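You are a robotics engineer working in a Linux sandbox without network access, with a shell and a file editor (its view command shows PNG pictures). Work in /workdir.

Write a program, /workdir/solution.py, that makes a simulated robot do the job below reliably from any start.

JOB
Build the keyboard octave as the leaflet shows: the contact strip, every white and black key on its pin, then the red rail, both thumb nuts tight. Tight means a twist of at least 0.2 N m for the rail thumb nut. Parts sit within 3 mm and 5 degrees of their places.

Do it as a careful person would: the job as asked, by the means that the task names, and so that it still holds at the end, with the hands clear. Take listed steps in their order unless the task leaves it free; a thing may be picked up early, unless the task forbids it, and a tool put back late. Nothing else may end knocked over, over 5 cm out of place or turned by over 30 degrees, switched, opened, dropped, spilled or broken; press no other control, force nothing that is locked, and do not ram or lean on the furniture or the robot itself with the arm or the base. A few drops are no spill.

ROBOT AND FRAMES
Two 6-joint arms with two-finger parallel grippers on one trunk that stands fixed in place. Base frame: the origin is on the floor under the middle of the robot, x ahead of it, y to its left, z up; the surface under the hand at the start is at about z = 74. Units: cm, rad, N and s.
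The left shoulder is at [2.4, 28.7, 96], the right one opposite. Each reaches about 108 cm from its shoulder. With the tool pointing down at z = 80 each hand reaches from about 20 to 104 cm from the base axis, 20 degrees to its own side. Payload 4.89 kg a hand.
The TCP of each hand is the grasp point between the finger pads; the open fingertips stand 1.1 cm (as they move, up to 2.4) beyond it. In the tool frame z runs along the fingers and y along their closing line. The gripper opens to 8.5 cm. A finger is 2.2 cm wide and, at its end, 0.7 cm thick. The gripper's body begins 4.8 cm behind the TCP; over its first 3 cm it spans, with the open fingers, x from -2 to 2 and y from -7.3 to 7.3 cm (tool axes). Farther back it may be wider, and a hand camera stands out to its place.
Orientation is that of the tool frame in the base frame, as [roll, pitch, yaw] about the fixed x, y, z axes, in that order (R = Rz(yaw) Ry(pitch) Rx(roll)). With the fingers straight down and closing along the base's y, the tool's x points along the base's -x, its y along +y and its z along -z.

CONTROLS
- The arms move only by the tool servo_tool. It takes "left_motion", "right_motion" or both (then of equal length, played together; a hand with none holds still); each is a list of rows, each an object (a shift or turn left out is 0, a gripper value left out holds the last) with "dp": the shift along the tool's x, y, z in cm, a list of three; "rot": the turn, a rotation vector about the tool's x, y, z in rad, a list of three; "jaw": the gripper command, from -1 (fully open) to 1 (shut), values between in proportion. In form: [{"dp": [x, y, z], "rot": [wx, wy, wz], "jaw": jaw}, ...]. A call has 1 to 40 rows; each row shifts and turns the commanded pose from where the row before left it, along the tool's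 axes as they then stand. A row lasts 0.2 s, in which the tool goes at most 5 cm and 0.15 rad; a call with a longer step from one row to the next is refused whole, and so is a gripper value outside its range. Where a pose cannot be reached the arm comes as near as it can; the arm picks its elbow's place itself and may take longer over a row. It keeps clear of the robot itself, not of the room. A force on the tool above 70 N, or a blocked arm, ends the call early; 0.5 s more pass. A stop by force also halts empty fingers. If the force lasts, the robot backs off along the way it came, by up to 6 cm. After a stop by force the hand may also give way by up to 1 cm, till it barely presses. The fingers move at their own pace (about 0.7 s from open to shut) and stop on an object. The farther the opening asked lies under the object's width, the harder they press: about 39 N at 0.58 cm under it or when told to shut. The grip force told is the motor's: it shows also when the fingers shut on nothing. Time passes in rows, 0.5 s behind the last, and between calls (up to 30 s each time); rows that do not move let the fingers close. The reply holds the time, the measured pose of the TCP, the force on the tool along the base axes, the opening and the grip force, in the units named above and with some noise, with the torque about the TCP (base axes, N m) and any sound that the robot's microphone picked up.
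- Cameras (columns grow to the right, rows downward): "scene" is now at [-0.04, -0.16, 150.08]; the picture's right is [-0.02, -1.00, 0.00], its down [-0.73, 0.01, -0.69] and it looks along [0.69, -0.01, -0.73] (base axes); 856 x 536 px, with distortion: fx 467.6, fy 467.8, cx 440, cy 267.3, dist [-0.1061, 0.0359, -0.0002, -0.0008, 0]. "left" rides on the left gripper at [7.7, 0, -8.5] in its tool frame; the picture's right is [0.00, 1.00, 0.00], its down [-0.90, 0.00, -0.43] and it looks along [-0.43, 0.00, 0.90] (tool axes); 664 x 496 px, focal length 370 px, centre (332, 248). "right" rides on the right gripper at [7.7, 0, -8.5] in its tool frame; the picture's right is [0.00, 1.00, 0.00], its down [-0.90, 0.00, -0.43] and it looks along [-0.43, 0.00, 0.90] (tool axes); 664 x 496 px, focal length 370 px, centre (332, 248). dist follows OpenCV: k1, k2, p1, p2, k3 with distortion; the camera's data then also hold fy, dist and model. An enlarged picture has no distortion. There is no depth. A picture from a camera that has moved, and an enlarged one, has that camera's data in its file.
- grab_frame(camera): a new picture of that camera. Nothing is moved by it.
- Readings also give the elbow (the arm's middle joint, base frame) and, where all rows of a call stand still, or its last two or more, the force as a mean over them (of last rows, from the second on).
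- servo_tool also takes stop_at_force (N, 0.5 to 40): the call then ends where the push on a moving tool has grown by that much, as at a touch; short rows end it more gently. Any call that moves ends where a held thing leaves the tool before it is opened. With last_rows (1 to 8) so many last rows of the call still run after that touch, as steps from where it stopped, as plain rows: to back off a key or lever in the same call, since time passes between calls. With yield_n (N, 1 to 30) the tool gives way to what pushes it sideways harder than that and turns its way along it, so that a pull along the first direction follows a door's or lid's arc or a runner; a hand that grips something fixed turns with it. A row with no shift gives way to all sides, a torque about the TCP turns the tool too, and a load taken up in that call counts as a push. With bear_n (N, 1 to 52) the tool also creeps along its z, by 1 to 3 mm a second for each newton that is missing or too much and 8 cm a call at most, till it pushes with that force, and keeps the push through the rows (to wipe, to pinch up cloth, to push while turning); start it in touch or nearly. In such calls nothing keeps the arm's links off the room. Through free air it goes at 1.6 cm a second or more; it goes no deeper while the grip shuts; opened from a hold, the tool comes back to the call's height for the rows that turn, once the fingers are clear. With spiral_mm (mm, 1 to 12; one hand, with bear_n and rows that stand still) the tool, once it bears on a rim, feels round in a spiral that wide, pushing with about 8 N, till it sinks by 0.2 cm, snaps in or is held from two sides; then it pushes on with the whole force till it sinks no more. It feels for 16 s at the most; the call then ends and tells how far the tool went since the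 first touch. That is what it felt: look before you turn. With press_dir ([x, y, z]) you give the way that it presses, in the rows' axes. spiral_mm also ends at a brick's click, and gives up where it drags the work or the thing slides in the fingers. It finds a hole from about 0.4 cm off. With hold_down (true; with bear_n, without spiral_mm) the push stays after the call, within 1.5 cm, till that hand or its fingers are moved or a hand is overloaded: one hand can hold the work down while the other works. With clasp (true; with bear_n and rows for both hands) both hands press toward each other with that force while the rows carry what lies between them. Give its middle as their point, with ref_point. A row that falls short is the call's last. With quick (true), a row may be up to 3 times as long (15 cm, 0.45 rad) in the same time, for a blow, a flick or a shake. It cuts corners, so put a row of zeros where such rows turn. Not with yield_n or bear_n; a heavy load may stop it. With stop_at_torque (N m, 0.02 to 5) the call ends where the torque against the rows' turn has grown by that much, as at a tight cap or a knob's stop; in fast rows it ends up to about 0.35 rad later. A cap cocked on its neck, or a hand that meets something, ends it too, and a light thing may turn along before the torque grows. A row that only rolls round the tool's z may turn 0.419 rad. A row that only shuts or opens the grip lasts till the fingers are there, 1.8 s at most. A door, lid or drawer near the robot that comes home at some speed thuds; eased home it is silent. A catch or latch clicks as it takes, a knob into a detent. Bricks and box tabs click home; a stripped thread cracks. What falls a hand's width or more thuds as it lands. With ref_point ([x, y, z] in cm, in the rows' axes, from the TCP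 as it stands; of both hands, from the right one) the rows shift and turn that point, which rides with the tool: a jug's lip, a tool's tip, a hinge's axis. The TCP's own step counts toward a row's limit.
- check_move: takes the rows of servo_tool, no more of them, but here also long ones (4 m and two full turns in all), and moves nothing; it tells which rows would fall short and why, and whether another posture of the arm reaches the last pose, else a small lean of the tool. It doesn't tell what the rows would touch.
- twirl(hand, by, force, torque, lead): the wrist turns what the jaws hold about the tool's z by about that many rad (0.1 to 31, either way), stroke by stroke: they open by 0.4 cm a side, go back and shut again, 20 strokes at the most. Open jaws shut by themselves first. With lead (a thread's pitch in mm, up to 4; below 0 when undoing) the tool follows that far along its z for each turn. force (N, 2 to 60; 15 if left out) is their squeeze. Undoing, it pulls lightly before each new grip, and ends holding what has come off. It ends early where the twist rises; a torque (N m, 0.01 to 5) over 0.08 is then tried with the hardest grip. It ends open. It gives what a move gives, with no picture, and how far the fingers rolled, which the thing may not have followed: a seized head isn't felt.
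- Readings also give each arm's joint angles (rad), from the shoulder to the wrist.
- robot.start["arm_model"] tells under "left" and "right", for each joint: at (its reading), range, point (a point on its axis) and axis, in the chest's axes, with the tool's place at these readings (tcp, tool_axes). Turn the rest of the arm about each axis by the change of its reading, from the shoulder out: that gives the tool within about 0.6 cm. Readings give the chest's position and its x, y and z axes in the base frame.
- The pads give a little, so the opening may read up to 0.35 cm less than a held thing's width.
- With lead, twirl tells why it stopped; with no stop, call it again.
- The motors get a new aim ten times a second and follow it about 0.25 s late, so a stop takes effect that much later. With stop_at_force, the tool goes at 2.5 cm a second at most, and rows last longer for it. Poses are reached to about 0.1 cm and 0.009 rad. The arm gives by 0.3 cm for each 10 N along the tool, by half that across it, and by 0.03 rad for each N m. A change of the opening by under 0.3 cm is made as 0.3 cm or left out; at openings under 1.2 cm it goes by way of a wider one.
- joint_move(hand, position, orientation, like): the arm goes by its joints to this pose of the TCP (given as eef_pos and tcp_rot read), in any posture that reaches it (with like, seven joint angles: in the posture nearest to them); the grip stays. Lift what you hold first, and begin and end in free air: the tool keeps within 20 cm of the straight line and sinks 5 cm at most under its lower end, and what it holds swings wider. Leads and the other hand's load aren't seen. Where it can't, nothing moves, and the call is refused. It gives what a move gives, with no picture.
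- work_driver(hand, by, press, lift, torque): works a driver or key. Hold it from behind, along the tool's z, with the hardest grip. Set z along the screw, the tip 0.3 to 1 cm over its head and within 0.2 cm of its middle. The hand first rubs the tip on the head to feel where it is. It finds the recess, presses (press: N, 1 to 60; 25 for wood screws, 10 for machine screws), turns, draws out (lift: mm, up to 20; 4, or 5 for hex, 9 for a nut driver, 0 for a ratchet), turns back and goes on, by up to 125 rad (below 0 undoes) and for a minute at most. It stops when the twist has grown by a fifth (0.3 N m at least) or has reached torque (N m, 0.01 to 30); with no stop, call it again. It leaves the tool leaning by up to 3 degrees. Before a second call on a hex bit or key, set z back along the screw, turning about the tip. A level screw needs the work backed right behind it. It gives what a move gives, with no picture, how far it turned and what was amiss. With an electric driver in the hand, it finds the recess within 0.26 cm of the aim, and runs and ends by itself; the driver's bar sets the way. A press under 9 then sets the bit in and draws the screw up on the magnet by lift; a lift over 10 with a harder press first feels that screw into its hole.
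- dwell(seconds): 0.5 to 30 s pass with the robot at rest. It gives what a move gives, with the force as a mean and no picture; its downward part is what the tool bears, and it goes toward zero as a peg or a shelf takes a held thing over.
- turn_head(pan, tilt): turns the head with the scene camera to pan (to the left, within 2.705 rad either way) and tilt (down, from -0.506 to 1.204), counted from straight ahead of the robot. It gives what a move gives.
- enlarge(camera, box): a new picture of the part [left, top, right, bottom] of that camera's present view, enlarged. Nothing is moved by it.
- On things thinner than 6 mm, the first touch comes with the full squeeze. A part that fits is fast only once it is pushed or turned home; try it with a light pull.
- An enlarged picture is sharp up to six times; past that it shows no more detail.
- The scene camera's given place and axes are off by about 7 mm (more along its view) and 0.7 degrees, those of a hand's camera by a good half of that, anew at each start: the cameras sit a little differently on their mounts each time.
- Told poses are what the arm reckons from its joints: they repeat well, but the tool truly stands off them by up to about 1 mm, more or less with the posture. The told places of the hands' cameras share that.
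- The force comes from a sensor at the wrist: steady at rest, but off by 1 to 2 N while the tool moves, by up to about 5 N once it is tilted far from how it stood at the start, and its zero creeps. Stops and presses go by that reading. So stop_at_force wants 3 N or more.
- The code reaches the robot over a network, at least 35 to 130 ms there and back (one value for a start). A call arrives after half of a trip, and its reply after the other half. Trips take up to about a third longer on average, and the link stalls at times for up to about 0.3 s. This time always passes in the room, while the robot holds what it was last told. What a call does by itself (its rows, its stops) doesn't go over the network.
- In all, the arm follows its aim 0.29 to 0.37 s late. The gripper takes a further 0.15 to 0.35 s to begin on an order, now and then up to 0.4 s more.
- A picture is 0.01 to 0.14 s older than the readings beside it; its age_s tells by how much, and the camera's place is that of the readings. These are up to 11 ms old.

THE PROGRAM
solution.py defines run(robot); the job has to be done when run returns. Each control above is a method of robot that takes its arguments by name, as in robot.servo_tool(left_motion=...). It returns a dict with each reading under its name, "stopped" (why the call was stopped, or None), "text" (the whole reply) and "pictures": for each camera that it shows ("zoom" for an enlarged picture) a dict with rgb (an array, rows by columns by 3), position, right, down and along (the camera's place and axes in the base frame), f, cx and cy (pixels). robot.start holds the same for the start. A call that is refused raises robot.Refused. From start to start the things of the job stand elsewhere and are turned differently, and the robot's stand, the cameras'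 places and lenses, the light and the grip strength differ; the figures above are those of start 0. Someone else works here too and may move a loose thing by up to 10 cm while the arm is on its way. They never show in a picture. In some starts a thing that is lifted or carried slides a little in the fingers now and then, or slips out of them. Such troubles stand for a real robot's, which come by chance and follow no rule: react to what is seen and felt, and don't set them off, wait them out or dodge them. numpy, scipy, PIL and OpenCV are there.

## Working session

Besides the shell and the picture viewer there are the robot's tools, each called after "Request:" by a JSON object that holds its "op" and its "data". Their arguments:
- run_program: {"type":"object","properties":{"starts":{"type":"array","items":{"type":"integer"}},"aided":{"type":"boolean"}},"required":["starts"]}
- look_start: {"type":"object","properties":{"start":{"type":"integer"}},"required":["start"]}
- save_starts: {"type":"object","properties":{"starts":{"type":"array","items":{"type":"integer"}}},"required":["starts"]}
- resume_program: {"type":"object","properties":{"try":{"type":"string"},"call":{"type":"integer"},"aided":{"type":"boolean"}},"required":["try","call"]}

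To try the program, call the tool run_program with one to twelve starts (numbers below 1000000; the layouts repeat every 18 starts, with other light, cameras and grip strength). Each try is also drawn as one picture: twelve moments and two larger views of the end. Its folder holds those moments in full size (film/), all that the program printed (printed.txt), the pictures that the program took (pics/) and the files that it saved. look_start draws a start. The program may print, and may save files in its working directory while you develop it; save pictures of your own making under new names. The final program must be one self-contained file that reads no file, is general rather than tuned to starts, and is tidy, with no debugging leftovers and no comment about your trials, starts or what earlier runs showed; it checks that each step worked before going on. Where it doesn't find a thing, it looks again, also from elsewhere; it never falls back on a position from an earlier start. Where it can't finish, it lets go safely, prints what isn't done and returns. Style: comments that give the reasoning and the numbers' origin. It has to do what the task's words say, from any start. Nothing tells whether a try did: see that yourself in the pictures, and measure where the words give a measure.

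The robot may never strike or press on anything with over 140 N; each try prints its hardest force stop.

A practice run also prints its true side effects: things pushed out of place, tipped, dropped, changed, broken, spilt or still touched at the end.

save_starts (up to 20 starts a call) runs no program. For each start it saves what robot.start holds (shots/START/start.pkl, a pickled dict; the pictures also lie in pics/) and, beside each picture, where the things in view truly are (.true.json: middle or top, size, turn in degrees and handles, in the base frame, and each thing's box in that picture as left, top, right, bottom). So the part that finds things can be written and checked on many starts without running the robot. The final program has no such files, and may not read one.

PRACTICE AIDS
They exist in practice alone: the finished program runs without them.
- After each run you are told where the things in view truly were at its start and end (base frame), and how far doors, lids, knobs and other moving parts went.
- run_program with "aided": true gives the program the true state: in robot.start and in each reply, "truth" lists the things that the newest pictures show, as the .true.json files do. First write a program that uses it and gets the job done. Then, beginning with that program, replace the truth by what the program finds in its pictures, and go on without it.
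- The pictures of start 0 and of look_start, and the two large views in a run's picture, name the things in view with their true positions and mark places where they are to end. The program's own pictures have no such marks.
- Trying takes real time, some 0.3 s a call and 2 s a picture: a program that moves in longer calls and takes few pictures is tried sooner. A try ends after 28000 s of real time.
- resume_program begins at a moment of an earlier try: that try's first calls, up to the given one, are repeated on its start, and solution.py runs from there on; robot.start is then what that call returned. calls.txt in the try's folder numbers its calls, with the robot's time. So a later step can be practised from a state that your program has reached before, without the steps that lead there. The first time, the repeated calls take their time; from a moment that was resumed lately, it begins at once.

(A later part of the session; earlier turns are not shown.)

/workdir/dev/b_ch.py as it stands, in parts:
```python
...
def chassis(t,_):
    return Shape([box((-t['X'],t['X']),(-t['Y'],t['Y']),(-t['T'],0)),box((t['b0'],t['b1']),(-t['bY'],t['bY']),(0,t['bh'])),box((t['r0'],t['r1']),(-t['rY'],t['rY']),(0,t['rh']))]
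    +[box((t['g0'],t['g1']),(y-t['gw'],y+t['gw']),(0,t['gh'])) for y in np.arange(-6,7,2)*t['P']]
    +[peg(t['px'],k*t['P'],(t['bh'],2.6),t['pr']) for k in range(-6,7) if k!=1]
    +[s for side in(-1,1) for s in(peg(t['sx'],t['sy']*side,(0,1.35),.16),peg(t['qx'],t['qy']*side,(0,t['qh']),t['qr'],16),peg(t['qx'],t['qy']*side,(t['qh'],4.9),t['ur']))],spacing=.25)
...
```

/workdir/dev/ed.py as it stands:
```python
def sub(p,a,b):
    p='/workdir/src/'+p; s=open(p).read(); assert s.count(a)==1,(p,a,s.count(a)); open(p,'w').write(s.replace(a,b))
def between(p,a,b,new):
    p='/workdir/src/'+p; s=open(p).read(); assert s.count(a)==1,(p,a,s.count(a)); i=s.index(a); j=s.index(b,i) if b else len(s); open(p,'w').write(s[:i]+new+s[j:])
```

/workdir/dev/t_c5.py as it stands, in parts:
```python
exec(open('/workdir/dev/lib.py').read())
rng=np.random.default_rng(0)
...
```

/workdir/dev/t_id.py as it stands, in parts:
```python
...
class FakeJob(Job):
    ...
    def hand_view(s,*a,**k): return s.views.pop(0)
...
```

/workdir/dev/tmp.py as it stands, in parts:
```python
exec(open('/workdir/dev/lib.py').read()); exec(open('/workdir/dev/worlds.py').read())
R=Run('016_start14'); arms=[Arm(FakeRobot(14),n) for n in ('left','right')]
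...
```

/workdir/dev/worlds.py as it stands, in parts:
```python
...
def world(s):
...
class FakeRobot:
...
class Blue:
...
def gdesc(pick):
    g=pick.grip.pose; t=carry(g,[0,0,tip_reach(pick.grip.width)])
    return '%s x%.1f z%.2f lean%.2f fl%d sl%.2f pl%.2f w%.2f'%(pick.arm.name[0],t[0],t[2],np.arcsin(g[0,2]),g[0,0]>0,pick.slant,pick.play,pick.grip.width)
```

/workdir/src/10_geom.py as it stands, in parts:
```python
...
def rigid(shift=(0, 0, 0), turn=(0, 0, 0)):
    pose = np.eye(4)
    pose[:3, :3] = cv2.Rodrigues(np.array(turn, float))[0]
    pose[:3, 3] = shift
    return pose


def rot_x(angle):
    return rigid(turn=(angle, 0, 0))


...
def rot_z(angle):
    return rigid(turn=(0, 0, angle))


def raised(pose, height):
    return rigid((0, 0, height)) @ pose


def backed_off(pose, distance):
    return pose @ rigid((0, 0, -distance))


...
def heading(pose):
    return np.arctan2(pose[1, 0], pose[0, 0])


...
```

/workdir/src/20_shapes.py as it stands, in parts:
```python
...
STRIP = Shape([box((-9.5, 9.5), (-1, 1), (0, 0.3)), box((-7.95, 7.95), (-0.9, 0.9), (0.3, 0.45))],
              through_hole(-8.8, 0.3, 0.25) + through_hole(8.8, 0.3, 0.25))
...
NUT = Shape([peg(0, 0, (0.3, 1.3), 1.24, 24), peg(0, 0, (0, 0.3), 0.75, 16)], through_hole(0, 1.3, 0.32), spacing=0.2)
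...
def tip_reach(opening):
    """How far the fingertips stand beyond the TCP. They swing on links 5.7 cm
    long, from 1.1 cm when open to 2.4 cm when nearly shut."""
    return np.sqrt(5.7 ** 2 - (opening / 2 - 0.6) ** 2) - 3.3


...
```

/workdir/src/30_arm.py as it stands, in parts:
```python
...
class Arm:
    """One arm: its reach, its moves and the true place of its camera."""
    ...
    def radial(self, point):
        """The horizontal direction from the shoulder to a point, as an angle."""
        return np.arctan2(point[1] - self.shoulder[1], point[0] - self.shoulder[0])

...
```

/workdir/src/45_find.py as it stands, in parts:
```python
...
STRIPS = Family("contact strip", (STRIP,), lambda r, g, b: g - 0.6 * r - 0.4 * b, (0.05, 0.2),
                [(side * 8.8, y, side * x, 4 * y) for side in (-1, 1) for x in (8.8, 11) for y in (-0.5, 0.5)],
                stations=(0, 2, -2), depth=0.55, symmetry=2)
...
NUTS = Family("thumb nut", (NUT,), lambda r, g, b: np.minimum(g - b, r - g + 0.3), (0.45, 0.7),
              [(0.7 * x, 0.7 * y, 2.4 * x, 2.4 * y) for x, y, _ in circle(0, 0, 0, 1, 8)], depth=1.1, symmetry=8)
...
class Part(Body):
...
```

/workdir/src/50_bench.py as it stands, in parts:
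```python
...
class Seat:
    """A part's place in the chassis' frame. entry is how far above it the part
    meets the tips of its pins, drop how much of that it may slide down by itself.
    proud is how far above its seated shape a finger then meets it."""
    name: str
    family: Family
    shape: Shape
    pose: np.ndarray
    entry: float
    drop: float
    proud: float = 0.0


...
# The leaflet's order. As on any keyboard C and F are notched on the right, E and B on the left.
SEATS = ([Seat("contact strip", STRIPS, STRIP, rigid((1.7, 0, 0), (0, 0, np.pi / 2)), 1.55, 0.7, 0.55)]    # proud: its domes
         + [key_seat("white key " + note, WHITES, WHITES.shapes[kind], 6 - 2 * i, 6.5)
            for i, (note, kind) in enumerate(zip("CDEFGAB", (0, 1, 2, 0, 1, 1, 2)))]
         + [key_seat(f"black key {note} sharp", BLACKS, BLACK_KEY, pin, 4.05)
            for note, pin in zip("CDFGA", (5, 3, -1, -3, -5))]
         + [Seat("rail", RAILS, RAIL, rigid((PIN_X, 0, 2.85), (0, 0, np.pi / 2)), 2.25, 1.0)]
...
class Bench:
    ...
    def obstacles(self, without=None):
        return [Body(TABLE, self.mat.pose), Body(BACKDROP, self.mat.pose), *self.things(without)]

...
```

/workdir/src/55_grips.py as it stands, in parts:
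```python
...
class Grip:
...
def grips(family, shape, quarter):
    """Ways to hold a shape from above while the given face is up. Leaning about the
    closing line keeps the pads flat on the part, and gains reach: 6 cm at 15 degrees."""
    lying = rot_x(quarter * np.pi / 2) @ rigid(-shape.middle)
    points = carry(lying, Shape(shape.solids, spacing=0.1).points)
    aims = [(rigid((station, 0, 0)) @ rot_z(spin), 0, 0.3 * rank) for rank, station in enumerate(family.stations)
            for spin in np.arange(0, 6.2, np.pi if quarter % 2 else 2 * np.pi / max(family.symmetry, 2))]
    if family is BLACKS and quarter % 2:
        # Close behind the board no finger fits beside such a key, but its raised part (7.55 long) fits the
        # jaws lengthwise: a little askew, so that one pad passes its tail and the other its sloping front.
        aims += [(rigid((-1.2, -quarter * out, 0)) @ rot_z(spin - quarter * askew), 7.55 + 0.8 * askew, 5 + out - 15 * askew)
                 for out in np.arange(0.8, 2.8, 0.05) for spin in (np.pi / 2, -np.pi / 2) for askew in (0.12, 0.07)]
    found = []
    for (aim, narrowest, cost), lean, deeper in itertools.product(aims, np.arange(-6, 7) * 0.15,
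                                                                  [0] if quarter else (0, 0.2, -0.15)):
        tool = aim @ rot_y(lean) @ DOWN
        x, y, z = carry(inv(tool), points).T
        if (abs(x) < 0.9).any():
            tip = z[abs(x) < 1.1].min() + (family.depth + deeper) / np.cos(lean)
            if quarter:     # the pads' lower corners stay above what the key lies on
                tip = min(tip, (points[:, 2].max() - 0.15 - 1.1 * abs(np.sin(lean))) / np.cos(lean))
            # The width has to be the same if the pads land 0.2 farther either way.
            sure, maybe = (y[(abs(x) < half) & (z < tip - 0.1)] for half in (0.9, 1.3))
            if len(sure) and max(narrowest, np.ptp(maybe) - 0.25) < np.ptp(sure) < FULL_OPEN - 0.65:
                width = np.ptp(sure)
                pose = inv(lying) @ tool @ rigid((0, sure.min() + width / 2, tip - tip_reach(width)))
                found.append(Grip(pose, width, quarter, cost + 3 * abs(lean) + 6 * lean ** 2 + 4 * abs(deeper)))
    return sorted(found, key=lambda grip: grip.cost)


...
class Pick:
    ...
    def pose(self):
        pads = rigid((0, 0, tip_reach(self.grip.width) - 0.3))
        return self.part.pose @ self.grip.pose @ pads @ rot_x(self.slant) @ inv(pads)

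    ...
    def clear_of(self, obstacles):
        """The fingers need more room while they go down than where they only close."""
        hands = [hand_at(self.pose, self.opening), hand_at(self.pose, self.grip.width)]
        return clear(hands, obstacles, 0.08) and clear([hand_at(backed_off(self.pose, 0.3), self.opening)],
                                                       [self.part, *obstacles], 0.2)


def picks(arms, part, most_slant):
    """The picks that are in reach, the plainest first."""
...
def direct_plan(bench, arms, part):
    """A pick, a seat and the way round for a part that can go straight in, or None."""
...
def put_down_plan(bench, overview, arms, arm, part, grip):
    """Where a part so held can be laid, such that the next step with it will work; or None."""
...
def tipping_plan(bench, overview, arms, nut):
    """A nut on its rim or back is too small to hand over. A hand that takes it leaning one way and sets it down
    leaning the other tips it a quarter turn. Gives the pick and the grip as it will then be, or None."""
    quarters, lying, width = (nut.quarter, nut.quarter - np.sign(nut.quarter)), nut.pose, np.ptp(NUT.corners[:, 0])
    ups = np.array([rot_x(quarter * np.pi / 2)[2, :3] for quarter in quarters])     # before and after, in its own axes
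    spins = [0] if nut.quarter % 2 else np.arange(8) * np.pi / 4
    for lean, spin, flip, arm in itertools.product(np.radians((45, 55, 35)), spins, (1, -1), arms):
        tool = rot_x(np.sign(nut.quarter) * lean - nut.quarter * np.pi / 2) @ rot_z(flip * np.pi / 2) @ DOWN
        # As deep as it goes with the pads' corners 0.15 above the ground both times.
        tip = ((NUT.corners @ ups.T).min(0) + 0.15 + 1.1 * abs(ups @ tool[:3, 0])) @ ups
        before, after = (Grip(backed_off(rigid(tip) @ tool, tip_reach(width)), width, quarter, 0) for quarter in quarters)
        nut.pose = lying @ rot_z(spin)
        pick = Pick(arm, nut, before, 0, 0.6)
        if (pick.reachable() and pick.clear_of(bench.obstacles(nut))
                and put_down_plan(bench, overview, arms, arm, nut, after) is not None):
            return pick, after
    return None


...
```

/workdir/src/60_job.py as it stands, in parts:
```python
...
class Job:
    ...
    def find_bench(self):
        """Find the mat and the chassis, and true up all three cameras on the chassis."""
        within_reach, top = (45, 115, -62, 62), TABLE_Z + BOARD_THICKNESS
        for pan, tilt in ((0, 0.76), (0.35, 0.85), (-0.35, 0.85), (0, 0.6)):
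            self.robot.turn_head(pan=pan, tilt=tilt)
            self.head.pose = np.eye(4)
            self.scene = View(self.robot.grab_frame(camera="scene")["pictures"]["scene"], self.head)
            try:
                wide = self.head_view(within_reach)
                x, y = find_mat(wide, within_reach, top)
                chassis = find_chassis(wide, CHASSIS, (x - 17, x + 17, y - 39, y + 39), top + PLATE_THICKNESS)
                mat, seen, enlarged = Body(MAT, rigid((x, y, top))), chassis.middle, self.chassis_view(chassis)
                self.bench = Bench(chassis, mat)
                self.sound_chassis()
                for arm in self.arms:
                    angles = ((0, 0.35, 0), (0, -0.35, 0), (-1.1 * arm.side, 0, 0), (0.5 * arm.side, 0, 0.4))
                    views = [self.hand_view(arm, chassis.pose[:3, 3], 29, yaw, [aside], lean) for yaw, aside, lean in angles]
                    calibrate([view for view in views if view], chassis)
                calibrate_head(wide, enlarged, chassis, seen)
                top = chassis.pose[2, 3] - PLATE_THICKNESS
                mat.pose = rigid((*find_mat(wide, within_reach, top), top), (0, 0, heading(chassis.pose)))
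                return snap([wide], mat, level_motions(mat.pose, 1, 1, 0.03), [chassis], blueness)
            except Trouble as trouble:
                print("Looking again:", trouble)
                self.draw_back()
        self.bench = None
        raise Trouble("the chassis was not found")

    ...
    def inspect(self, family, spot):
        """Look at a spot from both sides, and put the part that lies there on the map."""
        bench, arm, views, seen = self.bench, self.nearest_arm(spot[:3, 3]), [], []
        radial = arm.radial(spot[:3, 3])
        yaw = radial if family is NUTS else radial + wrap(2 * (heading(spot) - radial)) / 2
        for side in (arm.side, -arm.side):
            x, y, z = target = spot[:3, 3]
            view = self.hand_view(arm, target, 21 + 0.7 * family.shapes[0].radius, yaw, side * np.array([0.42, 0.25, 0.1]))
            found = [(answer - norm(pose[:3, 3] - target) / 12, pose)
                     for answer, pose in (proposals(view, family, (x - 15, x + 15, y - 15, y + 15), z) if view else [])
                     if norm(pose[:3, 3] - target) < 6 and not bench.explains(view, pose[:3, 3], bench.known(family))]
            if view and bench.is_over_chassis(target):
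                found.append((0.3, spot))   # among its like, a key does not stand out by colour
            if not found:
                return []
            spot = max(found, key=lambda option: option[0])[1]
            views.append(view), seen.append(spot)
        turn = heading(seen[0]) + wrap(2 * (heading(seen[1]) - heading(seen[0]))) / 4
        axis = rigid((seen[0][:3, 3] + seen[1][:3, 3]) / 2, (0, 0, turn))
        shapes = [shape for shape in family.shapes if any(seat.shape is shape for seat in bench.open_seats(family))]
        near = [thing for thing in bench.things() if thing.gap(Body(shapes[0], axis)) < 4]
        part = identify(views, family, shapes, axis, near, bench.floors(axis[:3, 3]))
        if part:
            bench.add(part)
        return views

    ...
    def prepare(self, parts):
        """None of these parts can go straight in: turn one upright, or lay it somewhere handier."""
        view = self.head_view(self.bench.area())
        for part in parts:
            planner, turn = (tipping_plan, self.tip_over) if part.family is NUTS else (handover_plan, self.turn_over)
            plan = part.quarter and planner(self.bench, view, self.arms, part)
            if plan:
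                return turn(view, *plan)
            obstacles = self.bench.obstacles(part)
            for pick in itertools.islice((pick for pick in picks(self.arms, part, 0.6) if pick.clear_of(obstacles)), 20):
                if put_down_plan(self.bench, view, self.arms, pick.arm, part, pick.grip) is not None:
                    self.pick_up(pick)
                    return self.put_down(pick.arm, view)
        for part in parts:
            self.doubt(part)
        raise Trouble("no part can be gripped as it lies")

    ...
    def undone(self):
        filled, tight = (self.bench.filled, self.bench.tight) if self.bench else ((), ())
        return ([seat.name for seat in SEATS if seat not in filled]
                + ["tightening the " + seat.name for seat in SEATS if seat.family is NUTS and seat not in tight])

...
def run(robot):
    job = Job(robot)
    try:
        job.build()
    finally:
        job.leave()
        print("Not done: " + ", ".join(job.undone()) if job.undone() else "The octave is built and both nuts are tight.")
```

```bash
cd /workdir; export OMP_NUM_THREADS=1; cat > /tmp/e1.py <<'EOF'
exec(open('/workdir/dev/ed.py').read())
sub('50_bench.py','''SEATS = ([Seat("contact strip", STRIPS, STRIP, rigid((1.7, 0, 0), (0, 0, np.pi / 2)), 1.55, 0.7, 0.55)]    # proud: its domes''','''SEATS = ([Seat("contact strip", STRIPS, STRIP, rigid((1.7, 0, 0), (0, 0, np.pi / 2)), 1.55, 0.7, 0.55)]''')
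sub('50_bench.py','''    proud is how far above its seated shape a finger then meets it."""''','''    proud is how far above its seated shape a finger then meets it (the strip has domes)."""''')
sub('55_grips.py','''        aims += [(rigid((-1.2, -quarter * out, 0)) @ rot_z(spin - quarter * askew), 7.55 + 0.8 * askew, 5 + out - 15 * askew)
                 for out in np.arange(0.8, 2.8, 0.05) for spin in (np.pi / 2, -np.pi / 2) for askew in (0.12, 0.07)]''','''        aims += [(rigid((-1.2, -quarter * out, 0)) @ rot_z(spin - quarter * askew),
                  7.55 + 0.8 * askew, 5 + out - 15 * askew)
                 for out in np.arange(0.8, 2.8, 0.05) for spin in (np.pi / 2, -np.pi / 2) for askew in (0.12, 0.07)]''')
sub('55_grips.py','''        before, after = (Grip(backed_off(rigid(tip) @ tool, tip_reach(width)), width, quarter, 0) for quarter in quarters)
''','''        pose = backed_off(rigid(tip) @ tool, tip_reach(width))
        before, after = (Grip(pose, width, quarter, 0) for quarter in quarters)
''')
sub('60_job.py','''                    views = [self.hand_view(arm, chassis.pose[:3, 3], 29, yaw, [aside], lean) for yaw, aside, lean in angles]''','''                    views = [self.hand_view(arm, chassis.pose[:3, 3], 29, yaw, [aside], lean)
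                             for yaw, aside, lean in angles]''')
sub('60_job.py','''            view = self.hand_view(arm, target, 21 + 0.7 * family.shapes[0].radius, yaw, side * np.array([0.42, 0.25, 0.1]))''','''            view = self.hand_view(arm, target, distance, yaw, side * np.array([0.42, 0.25, 0.1]))''')
sub('60_job.py','''        radial = arm.radial(spot[:3, 3])
''','''        radial, distance = arm.radial(spot[:3, 3]), 21 + 0.7 * family.shapes[0].radius
''')
sub('60_job.py','''            for pick in itertools.islice((pick for pick in picks(self.arms, part, 0.6) if pick.clear_of(obstacles)), 20):''','''            free = (pick for pick in picks(self.arms, part, 0.6) if pick.clear_of(obstacles))
            for pick in itertools.islice(free, 20):''')
sub('60_job.py','''        print("Not done: " + ", ".join(job.undone()) if job.undone() else "The octave is built and both nuts are tight.")''','''        undone = job.undone()
        print("Not done: " + ", ".join(undone) if undone else "The octave is built and both nuts are tight.")''')
EOF
python /tmp/e1.py; python dev/build.py; python dev/names.py | tail -1
cat > dev/t_tip.py <<'EOF'
exec(open('/workdir/dev/lib.py').read()); exec(open('/workdir/dev/worlds.py').read())
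rng=np.random.default_rng(int(sys.argv[1]))
for it in range(int(sys.argv[2])):
    s=int(rng.integers(18)); B=world(s); arms=[Arm(FakeRobot(s),n) for n in ('left','right')]; V=Blue(); V.B=B
    B.loose=[]; B.filled=[x for x in SEATS if x.family is not NUTS]
    while True:
        xy=B.mat.pose[:2,3]+rng.uniform(-1,1,2)*[20,42]
        if (abs(xy-B.chassis.pose[:2,3])>[10,13.5]).any(): break
    roll=[np.pi/2,np.pi][rng.integers(2)]; yaw=rng.uniform(-np.pi,np.pi)
    on=(abs(xy-B.mat.pose[:2,3])<[17,39]).all()
    p=Part(NUT,rigid((*xy,76),(0,0,yaw))@rot_x(roll)@rigid(-NUT.middle),NUTS); p.pose=raised(p.pose,(75.05 if on else 74)-p.lowest); B.loose=[p]
    print('layout',s,'rel',(xy-B.chassis.pose[:2,3]).round(0),xy.round(0),'on' if on else 'table','q',p.quarter,'yaw %.0f'%np.degrees(yaw),end=': ')
    for k in range(5):
        t0=time.time()
        if direct_plan(B,arms,p): print('direct'); break
        plan=p.quarter and tipping_plan(B,V,arms,p)
        if plan:
            pick,after=plan; spot=put_down_plan(B,V,arms,pick.arm,p,after); a=pick.pose; b=spot@after.pose
            print('TIP',pick.arm.name[0],'z',a[:3,2].round(2),'yz%.2f'%a[2,1],'->',b[:3,2].round(2),spot[:2,3].round(0),'%.1fs'%(time.time()-t0),end=' | '); p.pose=spot; continue
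        ob=B.obstacles(p); done=False
        for pick in itertools.islice((k for k in picks(arms,p,.6) if k.clear_of(ob)),20):
            spot=put_down_plan(B,V,arms,pick.arm,p,pick.grip)
            if spot is not None:
                print('MOVE',gdesc(pick),spot[:2,3].round(0),'%.0f'%np.degrees(heading(spot)),'%.1fs'%(time.time()-t0),end=' | '); p.pose=spot; done=True; break
        if not done: print('STUCK %.1fs'%(time.time()-t0)); break
    else: print('LOOP')
    sys.stdout.flush()
EOF
(timeout 500 python dev/t_tip.py 1 25 > /tmp/tip1.txt 2>&1 &) ; timeout 550 python dev/t_id.py dev/insp.pkl white 0 3 2>&1 | tail -20; cat /tmp/tip1.txt
```

```text
1754 lines
long []
??  016_start3 192 [ 72.06 -23.91] | None {'b': None, 'a': None} | was None | true None
good 26 of 27 time 11.24370621188889 15.089978441
white key 26 backed [0.95 0.99 0.99 0.99 0.99 0.99] alike [0.75 0.77 0.78 0.78]
layout 8 rel [ 16. -30.] [102. -36.] table q 2 yaw 162: STUCK 2.8s
layout 4 rel [-5. 28.] [76. 27.] on q 1 yaw -33: TIP l z [ 0.38  0.6  -0.71] yz0.00 -> [ 0.   -0.71 -0.71] [69.  5.] 0.5s | direct
layout 11 rel [-21.  21.] [60. 25.] table q 2 yaw 14: TIP l z [ 0.69  0.17 -0.71] yz-0.00 -> [ 0.   -0.71 -0.71] [67.  1.] 0.3s | TIP l z [ 0.    0.71 -0.71] yz0.00 -> [ 0.   -0.71 -0.71] [67.  0.] 0.4s | direct
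layout 14 rel [ 10. -17.] [ 96. -18.] on q 1 yaw -17: TIP r z [ 0.2   0.68 -0.71] yz0.00 -> [ 0.   -0.71 -0.71] [72. -3.] 0.3s | direct
layout 17 rel [ -6. -25.] [ 80. -16.] on q 1 yaw -86: TIP l z [ 0.7   0.05 -0.71] yz0.00 -> [ 0.   -0.71 -0.71] [74. -5.] 0.4s | direct
layout 0 rel [-11.  -1.] [70. -2.] on q 2 yaw 173: TIP r z [ 0.44 -0.56 -0.71] yz0.00 -> [ 0.   -0.71 -0.71] [67. -0.] 2.9s | TIP l z [ 0.    0.71 -0.71] yz0.00 -> [ 0.   -0.71 -0.71] [69.  5.] 0.3s | direct
layout 13 rel [-11. -29.] [ 70. -20.] on q 2 yaw 169: TIP l z [-0.13 -0.69 -0.71] yz0.00 -> [ 0.   -0.71 -0.71] [69. -4.] 0.3s | TIP r z [ 0.    0.71 -0.71] yz0.00 -> [ 0.   -0.71 -0.71] [69. -5.] 0.4s | direct
layout 7 rel [-17.  10.] [64.  9.] on q 2 yaw 100: TIP l z [-0.7  -0.12 -0.71] yz0.00 -> [ 0.   -0.71 -0.71] [69.  6.] 0.2s | TIP l z [ 0.    0.57 -0.82] yz0.00 -> [ 0.   -0.82 -0.57] [69.  5.] 0.4s | direct
layout 6 rel [ 15. -39.] [ 96. -45.] on q 2 yaw 10: TIP r z [ 0.4   0.58 -0.71] yz-0.00 -> [ 0.   -0.71 -0.71] [67.  1.] 0.1s | TIP l z [ 0.    0.71 -0.71] yz0.00 -> [ 0.   -0.71 -0.71] [69.  0.] 0.2s | direct
layout 15 rel [-20.  12.] [61. 21.] table q 1 yaw 127: MOVE l x-0.0 z0.65 lean0.00 fl0 sl0.00 pl0.60 w1.30 [69. -0.] 0 0.1s | TIP r z [ 0.    0.71 -0.71] yz0.00 -> [ 0.   -0.71 -0.71] [69. -5.] 0.4s | direct
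layout 3 rel [-12.  29.] [69. 33.] on q 2 yaw 3: TIP l z [-0.04  0.71 -0.71] yz0.00 -> [ 0.   -0.71 -0.71] [67.  1.] 0.3s | TIP l z [ 0.    0.71 -0.71] yz0.00 -> [ 0.   -0.71 -0.71] [67.  0.] 0.4s | direct
layout 12 rel [  8. -30.] [ 89. -31.] on q 2 yaw 115: TIP r z [-0.24  0.52 -0.82] yz-0.00 -> [ 0.   -0.82 -0.57] [67. -2.] 0.2s | TIP r z [ 0.    0.71 -0.71] yz0.00 -> [ 0.   -0.71 -0.71] [67. -1.] 0.5s | direct
layout 1 rel [  9. -26.] [ 90. -12.] on q 2 yaw 109: TIP r z [-0.19  0.54 -0.82] yz-0.00 -> [ 0.   -0.82 -0.57] [69. -5.] 0.1s | TIP r z [ 0.    0.71 -0.71] yz0.00 -> [ 0.   -0.71 -0.71] [69.  0.] 0.2s | direct
layout 6 rel [-19.  30.] [62. 24.] on q 1 yaw 130: TIP l z [-0.54 -0.46 -0.71] yz0.00 -> [ 0.   -0.71 -0.71] [69.  0.] 0.2s | direct
layout 15 rel [ -3. -19.] [ 78. -10.] on q 2 yaw -177: TIP l z [ 0.03 -0.71 -0.71] yz0.00 -> [ 0.   -0.71 -0.71] [69. -4.] 0.3s | TIP r z [ 0.    0.71 -0.71] yz0.00 -> [ 0.   -0.71 -0.71] [69. -5.] 0.3s | direct
layout 15 rel [ 7. 28.] [88. 37.] on q 2 yaw -79: TIP l z [ 0.69  0.14 -0.71] yz0.00 -> [ 0.   -0.71 -0.71] [69. -4.] 0.2s | TIP r z [ 0.    0.71 -0.71] yz0.00 -> [ 0.   -0.71 -0.71] [69. -5.] 0.3s | direct
layout 8 rel [ 4. 26.] [90. 20.] on q 1 yaw 167: TIP l z [-0.16 -0.69 -0.71] yz0.00 -> [ 0.   -0.71 -0.71] [74.  0.] 0.2s | direct
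layout 16 rel [-3. 33.] [78. 42.] on q 1 yaw -28: TIP l z [ 0.33  0.63 -0.71] yz0.00 -> [ 0.   -0.71 -0.71] [69. -5.] 0.4s | direct
layout 10 rel [-21.  15.] [65. 14.] table q 2 yaw 151: MOVE l x-0.1 z0.99 lean-0.15 fl0 sl0.00 pl0.60 w2.48 [74. -1.] 0 0.2s | TIP l z [ 0.5   0.5  -0.71] yz-0.00 -> [ 0.   -0.71 -0.71] [74.  6.] 0.2s | TIP l z [ 0.    0.57 -0.82] yz0.00 -> [ 0.   -0.82 -0.57] [74.  5.] 0.5s | direct
layout 17 rel [13. 13.] [99. 22.] on q 2 yaw -92: TIP l z [ 0.49 -0.51 -0.71] yz-0.00 -> [ 0.   -0.71 -0.71] [74. -4.] 0.3s | TIP r z [ 0.    0.71 -0.71] yz0.00 -> [ 0.   -0.71 -0.71] [74. -5.] 0.3s | direct
layout 12 rel [-14.  28.] [67. 27.] on q 2 yaw -157: TIP l z [ 0.27 -0.65 -0.71] yz0.00 -> [ 0.   -0.71 -0.71] [69.  6.] 0.2s | TIP l z [ 0.    0.57 -0.82] yz0.00 -> [ 0.   -0.82 -0.57] [69.  5.] 0.4s | direct
layout 13 rel [-15. -10.] [66. -1.] on q 2 yaw -66: TIP l z [ 0.65  0.29 -0.71] yz0.00 -> [ 0.   -0.71 -0.71] [69. -4.] 0.2s | TIP r z [ 0.    0.71 -0.71] yz0.00 -> [ 0.   -0.71 -0.71] [69. -5.] 0.3s | direct
layout 0 rel [-15.  -9.] [ 66. -10.] on q 2 yaw -178: TIP l z [ 0.03 -0.71 -0.71] yz0.00 -> [ 0.   -0.71 -0.71] [69.  6.] 0.1s | TIP l z [ 0.    0.57 -0.82] yz0.00 -> [ 0.   -0.82 -0.57] [69.  5.] 0.2s | direct
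layout 11 rel [ -5. -33.] [ 76. -29.] on q 1 yaw 48: TIP r z [-0.52  0.47 -0.71] yz0.00 -> [ 0.   -0.71 -0.71] [67.  0.] 0.2s | direct
layout 13 rel [-5. 31.] [76. 40.] on q 1 yaw 48: TIP l z [-0.52  0.48 -0.71] yz0.00 -> [ 0.   -0.71 -0.71] [69. -5.] 0.2s | direct
```

```bash
cd /workdir; ls runs | tail -12; for s in 55 50; do ls runs/017_start$s/state* | tail -12 | xargs -n1 basename | tr '\n' ' '; echo; grep -n "thumb\|nut\|stop\|recover" runs/017_start$s/trace.txt | tail -42 | cut -c1-210; done; cat dev/build.py
```

```text
016_start14
016_start18
016_start3
016_start37
016_start41
016_start8
017_start21
017_start26
017_start33
017_start50
017_start55
017_start59
state781.pkl state785.pkl state808.pkl state812.pkl state834.pkl state838.pkl state860.pkl state864.pkl state886.pkl state890.pkl state912.pkl state916.pkl 
382:[785 1431] inspect thumb nut [87.46 23.9 ] -> [('thumb nut0 [87.42 23.91 79.68] h-0 r-1 p2', 'true rail thumb n [87.5, 23.9, 80.1] yaw112.0 tilt180')]
385:[785 1431] take thumb nut0 [87.42 23.91 79.68] h-0 r-1 p2 l x0.0 z0.51 lean0.00 fl0 sl0.00 pl0.60 w2.48
386:[789 1452]   took: refit [ 0.07  0.01  0.    0.03 -0.   -2.47] open 2.40 off [-0.03  0.04  0.04 -0.01  0.11  0.15] true rail thumb n [87.5, 23.9, 80.1] yaw110.0 tilt179
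387:[790 1453] insert left thumb nut [ 6.5  10.    3.75]
389:[795 1461]    stop row 11 (left hand): the force on the tool changed by as much as  [87.14, 23.93, 83.03] [0.4, 0.3, 0.1]
391:[802 1471]    stop row 13 (left hand): the force on the tool changed by as much as  [87.17, 23.86, 83.11] [-0.4, 0.5, 0.1]
393:[803 1472] recover
396:[808 1478] survey thumb nut
397:[812 1486] inspect thumb nut [87.46 23.92] -> [('thumb nut0 [87.47 23.93 79.72] h0 r-1 p2', 'true rail thumb n [87.5, 23.9, 80.1] yaw23.0 tilt180')]
400:[812 1486] take thumb nut0 [87.47 23.93 79.72] h0 r-1 p2 l x0.0 z0.64 lean0.21 fl0 sl0.00 pl0.60 w2.48
401:[816 1519]   took: refit [ 0.03 -0.04  0.    0.02  0.   -2.39] open 2.40 off [ 0.03  0.11  0.01 -0.21  0.12  0.04] true rail thumb n [87.5, 24.0, 80.1] yaw21.0 tilt180
402:[817 1520] insert left thumb nut [ 6.5  10.    3.75]
405:[828 1536]    stop row 14 (left hand): the force on the tool changed by as much as  [86.71, 23.89, 83.18] [-0.7, 0.4, 1.4]
407:[829 1537] recover
410:[834 1544] survey thumb nut
411:[838 1551] inspect thumb nut [87.43 23.87] -> [('thumb nut0 [87.42 23.91 79.68] h1 r-1 p2', 'true rail thumb n [87.5, 23.9, 80.1] yaw-23.0 tilt180')]
414:[838 1551] take thumb nut0 [87.42 23.91 79.68] h1 r-1 p2 l x-0.0 z0.64 lean-0.21 fl0 sl0.00 pl0.60 w2.48
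415:[842 1586]   took: refit [ 0.03 -0.02  0.    0.01 -0.01  1.83] open 2.40 off [ 0.03  0.03  0.04 -0.1   0.21 -0.16] true rail thumb n [87.4, 23.9, 80.1] yaw-20.0 tilt180
416:[843 1587] insert left thumb nut [ 6.5  10.    3.75]
419:[854 1602]    stop row 13 (left hand): the force on the tool changed by as much as  [87.9, 24.43, 83.19] [0.4, -0.7, 0.4]
421:[855 1603] recover
424:[860 1609] survey thumb nut
425:[864 1617] inspect thumb nut [87.39 23.9 ] -> [('thumb nut0 [87.39 23.92 79.72] h2 r-1 p2', 'true rail thumb n [87.5, 23.9, 80.1] yaw-23.0 tilt180')]
428:[864 1617] take thumb nut0 [87.39 23.92 79.72] h2 r-1 p2 l x0.0 z0.64 lean0.21 fl0 sl0.00 pl0.60 w2.48
429:[868 1648]   took: refit [ 0.05 -0.03  0.    0.01  0.02 -0.  ] open 2.40 off [ 0.02 -0.01 -0.01 -0.11  0.25  0.06] true rail thumb n [87.5, 23.9, 80.1] yaw-20.0 tilt179
430:[869 1650] insert left thumb nut [ 6.5  10.    3.75]
433:[880 1665]    stop row 14 (left hand): the force on the tool changed by as much as  [86.78, 23.92, 83.17] [-1.1, -0.1, 1.0]
435:[881 1666] recover
438:[886 1673] survey thumb nut
439:[890 1680] inspect thumb nut [87.43 23.98] -> [('thumb nut0 [87.48 23.96 79.66] h1 r-2 p6', 'true rail thumb n [87.5, 23.9, 80.1] yaw-68.0 tilt180')]
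442:[890 1680] take thumb nut0 [87.48 23.96 79.66] h1 r-2 p6 l x-0.0 z0.51 lean-0.15 fl0 sl0.00 pl0.60 w2.48
443:[894 1701]   took: refit [-0.01 -0.04  0.   -0.   -0.   -2.41] open 2.40 off [ 0.04 -0.   -0.06  0.14  0.12 -0.21] true rail thumb n [87.5, 23.9, 80.1] yaw-69.0 tilt180
444:[895 1702] insert left thumb nut [ 6.5  10.    3.75]
447:[906 1717]    stop row 14 (left hand): the force on the tool changed by as much as  [87.67, 23.99, 83.12] [-0.5, -0.2, 1.4]
449:[907 1718] recover
452:[912 1724] survey thumb nut
453:[916 1732] inspect thumb nut [87.4  23.95] -> [('thumb nut0 [87.44 23.97 79.71] h-0 r-1 p2', 'true rail thumb n [87.5, 23.9, 80.1] yaw-67.0 tilt180')]
456:[916 1732] take thumb nut0 [87.44 23.97 79.71] h-0 r-1 p2 l x-0.0 z0.64 lean-0.21 fl1 sl0.00 pl0.60 w2.48
457:[920 1767]   took: refit [ 0.01  0.05  0.   -0.02  0.02 -2.36] open 2.43 off [-0.06  0.03  0.   -0.03 -0.12 -0.23] true rail thumb n [87.5, 24.0, 80.1] yaw-69.0 tilt180
458:[921 1768] insert left thumb nut [ 6.5  10.    3.75]
461:[932 1786]    stop row 13 (left hand): the force on the tool changed by as much as  [86.88, 23.84, 83.19] [-0.9, 0.1, 1.0]
463:[933 1787] recover
state767.pkl state784.pkl state801.pkl state855.pkl state866.pkl state870.pkl state879.pkl state883.pkl state892.pkl state896.pkl state918.pkl state968.pkl 
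509:[1046 1842] inspect thumb nut [ 97.19 -14.6 ] -> []
510:[1050 1846] inspect thumb nut [ 94.19 -10.6 ] -> []
511:[1054 1850] inspect thumb nut [ 94.44 -14.85] -> []
512:[1054 1850]   ! survey a thumb nut is nowhere to be seen
514:[1054 1850] recover
517:[1058 1856] survey thumb nut
518:[1063 1864] inspect thumb nut [ 98.44 -11.85] -> []
519:[1068 1874] inspect thumb nut [73.44  0.65] -> []
521:[1089 1902] inspect thumb nut [ 94.44 -14.85] -> []
522:[1091 1904] inspect thumb nut [97.19 -7.1 ] -> []
523:[1095 1907] inspect thumb nut [ 94.19 -10.35] -> []
524:[1099 1911] inspect thumb nut [ 97.19 -14.35] -> []
525:[1099 1911]   ! survey a thumb nut is nowhere to be seen
527:[1099 1911] recover
530:[1103 1917] survey thumb nut
531:[1108 1925] inspect thumb nut [ 98.44 -11.85] -> []
532:[1113 1935] inspect thumb nut [73.44  0.65] -> []
534:[1134 1963] inspect thumb nut [ 94.44 -14.85] -> []
535:[1136 1965] inspect thumb nut [96.94 -7.35] -> []
536:[1140 1968] inspect thumb nut [ 94.19 -10.6 ] -> []
537:[1144 1972] inspect thumb nut [ 97.19 -14.6 ] -> []
538:[1144 1972]   ! survey a thumb nut is nowhere to be seen
540:[1144 1972] recover
543:[1148 1978] survey thumb nut
544:[1153 1986] inspect thumb nut [ 98.44 -11.85] -> []
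545:[1158 1996] inspect thumb nut [73.44  0.65] -> []
547:[1179 2023] inspect thumb nut [ 94.44 -15.1 ] -> []
548:[1181 2026] inspect thumb nut [97.19 -7.1 ] -> []
549:[1185 2030] inspect thumb nut [ 94.19 -10.6 ] -> []
550:[1189 2036] inspect thumb nut [ 97.19 -14.35] -> []
551:[1189 2036]   ! survey a thumb nut is nowhere to be seen
553:[1189 2036] recover
556:[1193 2042] survey thumb nut
557:[1198 2051] inspect thumb nut [ 98.44 -11.85] -> []
558:[1203 2062] inspect thumb nut [73.44  0.65] -> []
560:[1222 2089] inspect thumb nut [96.94 -7.35] -> []
561:[1226 2092] inspect thumb nut [ 97.44 -14.6 ] -> []
562:[1230 2096] inspect thumb nut [ 94.19 -10.6 ] -> []
563:[1234 2100] inspect thumb nut [93.69 -6.85] -> []
564:[1234 2100]   ! survey a thumb nut is nowhere to be seen
566:[1234 2100] recover
567:[1236 2101] recover
import sys,glob,re
s=''
for f in sorted(glob.glob('/workdir/src/[0-9]*.py')):
    t=open(f).read().strip('\n')
    s+=t+('\n\n' if '00_' in f else '\n\n\n')
s=s.rstrip('\n')+'\n'
if len(sys.argv)>1:
    s+=open('/workdir/dev/tail.py').read()
    for a in sys.argv[2:]:
        if a.endswith('.pkl'): s+='RESUME=(%d,%r)\n'%(int(re.search(r'state(\d+)',a).group(1)),open(a,'rb').read())
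        else: s+=open(a).read()
open('/workdir/solution.py','w').write(s); compile(s,'solution.py','exec'); print(len(s.splitlines()),'lines')
```

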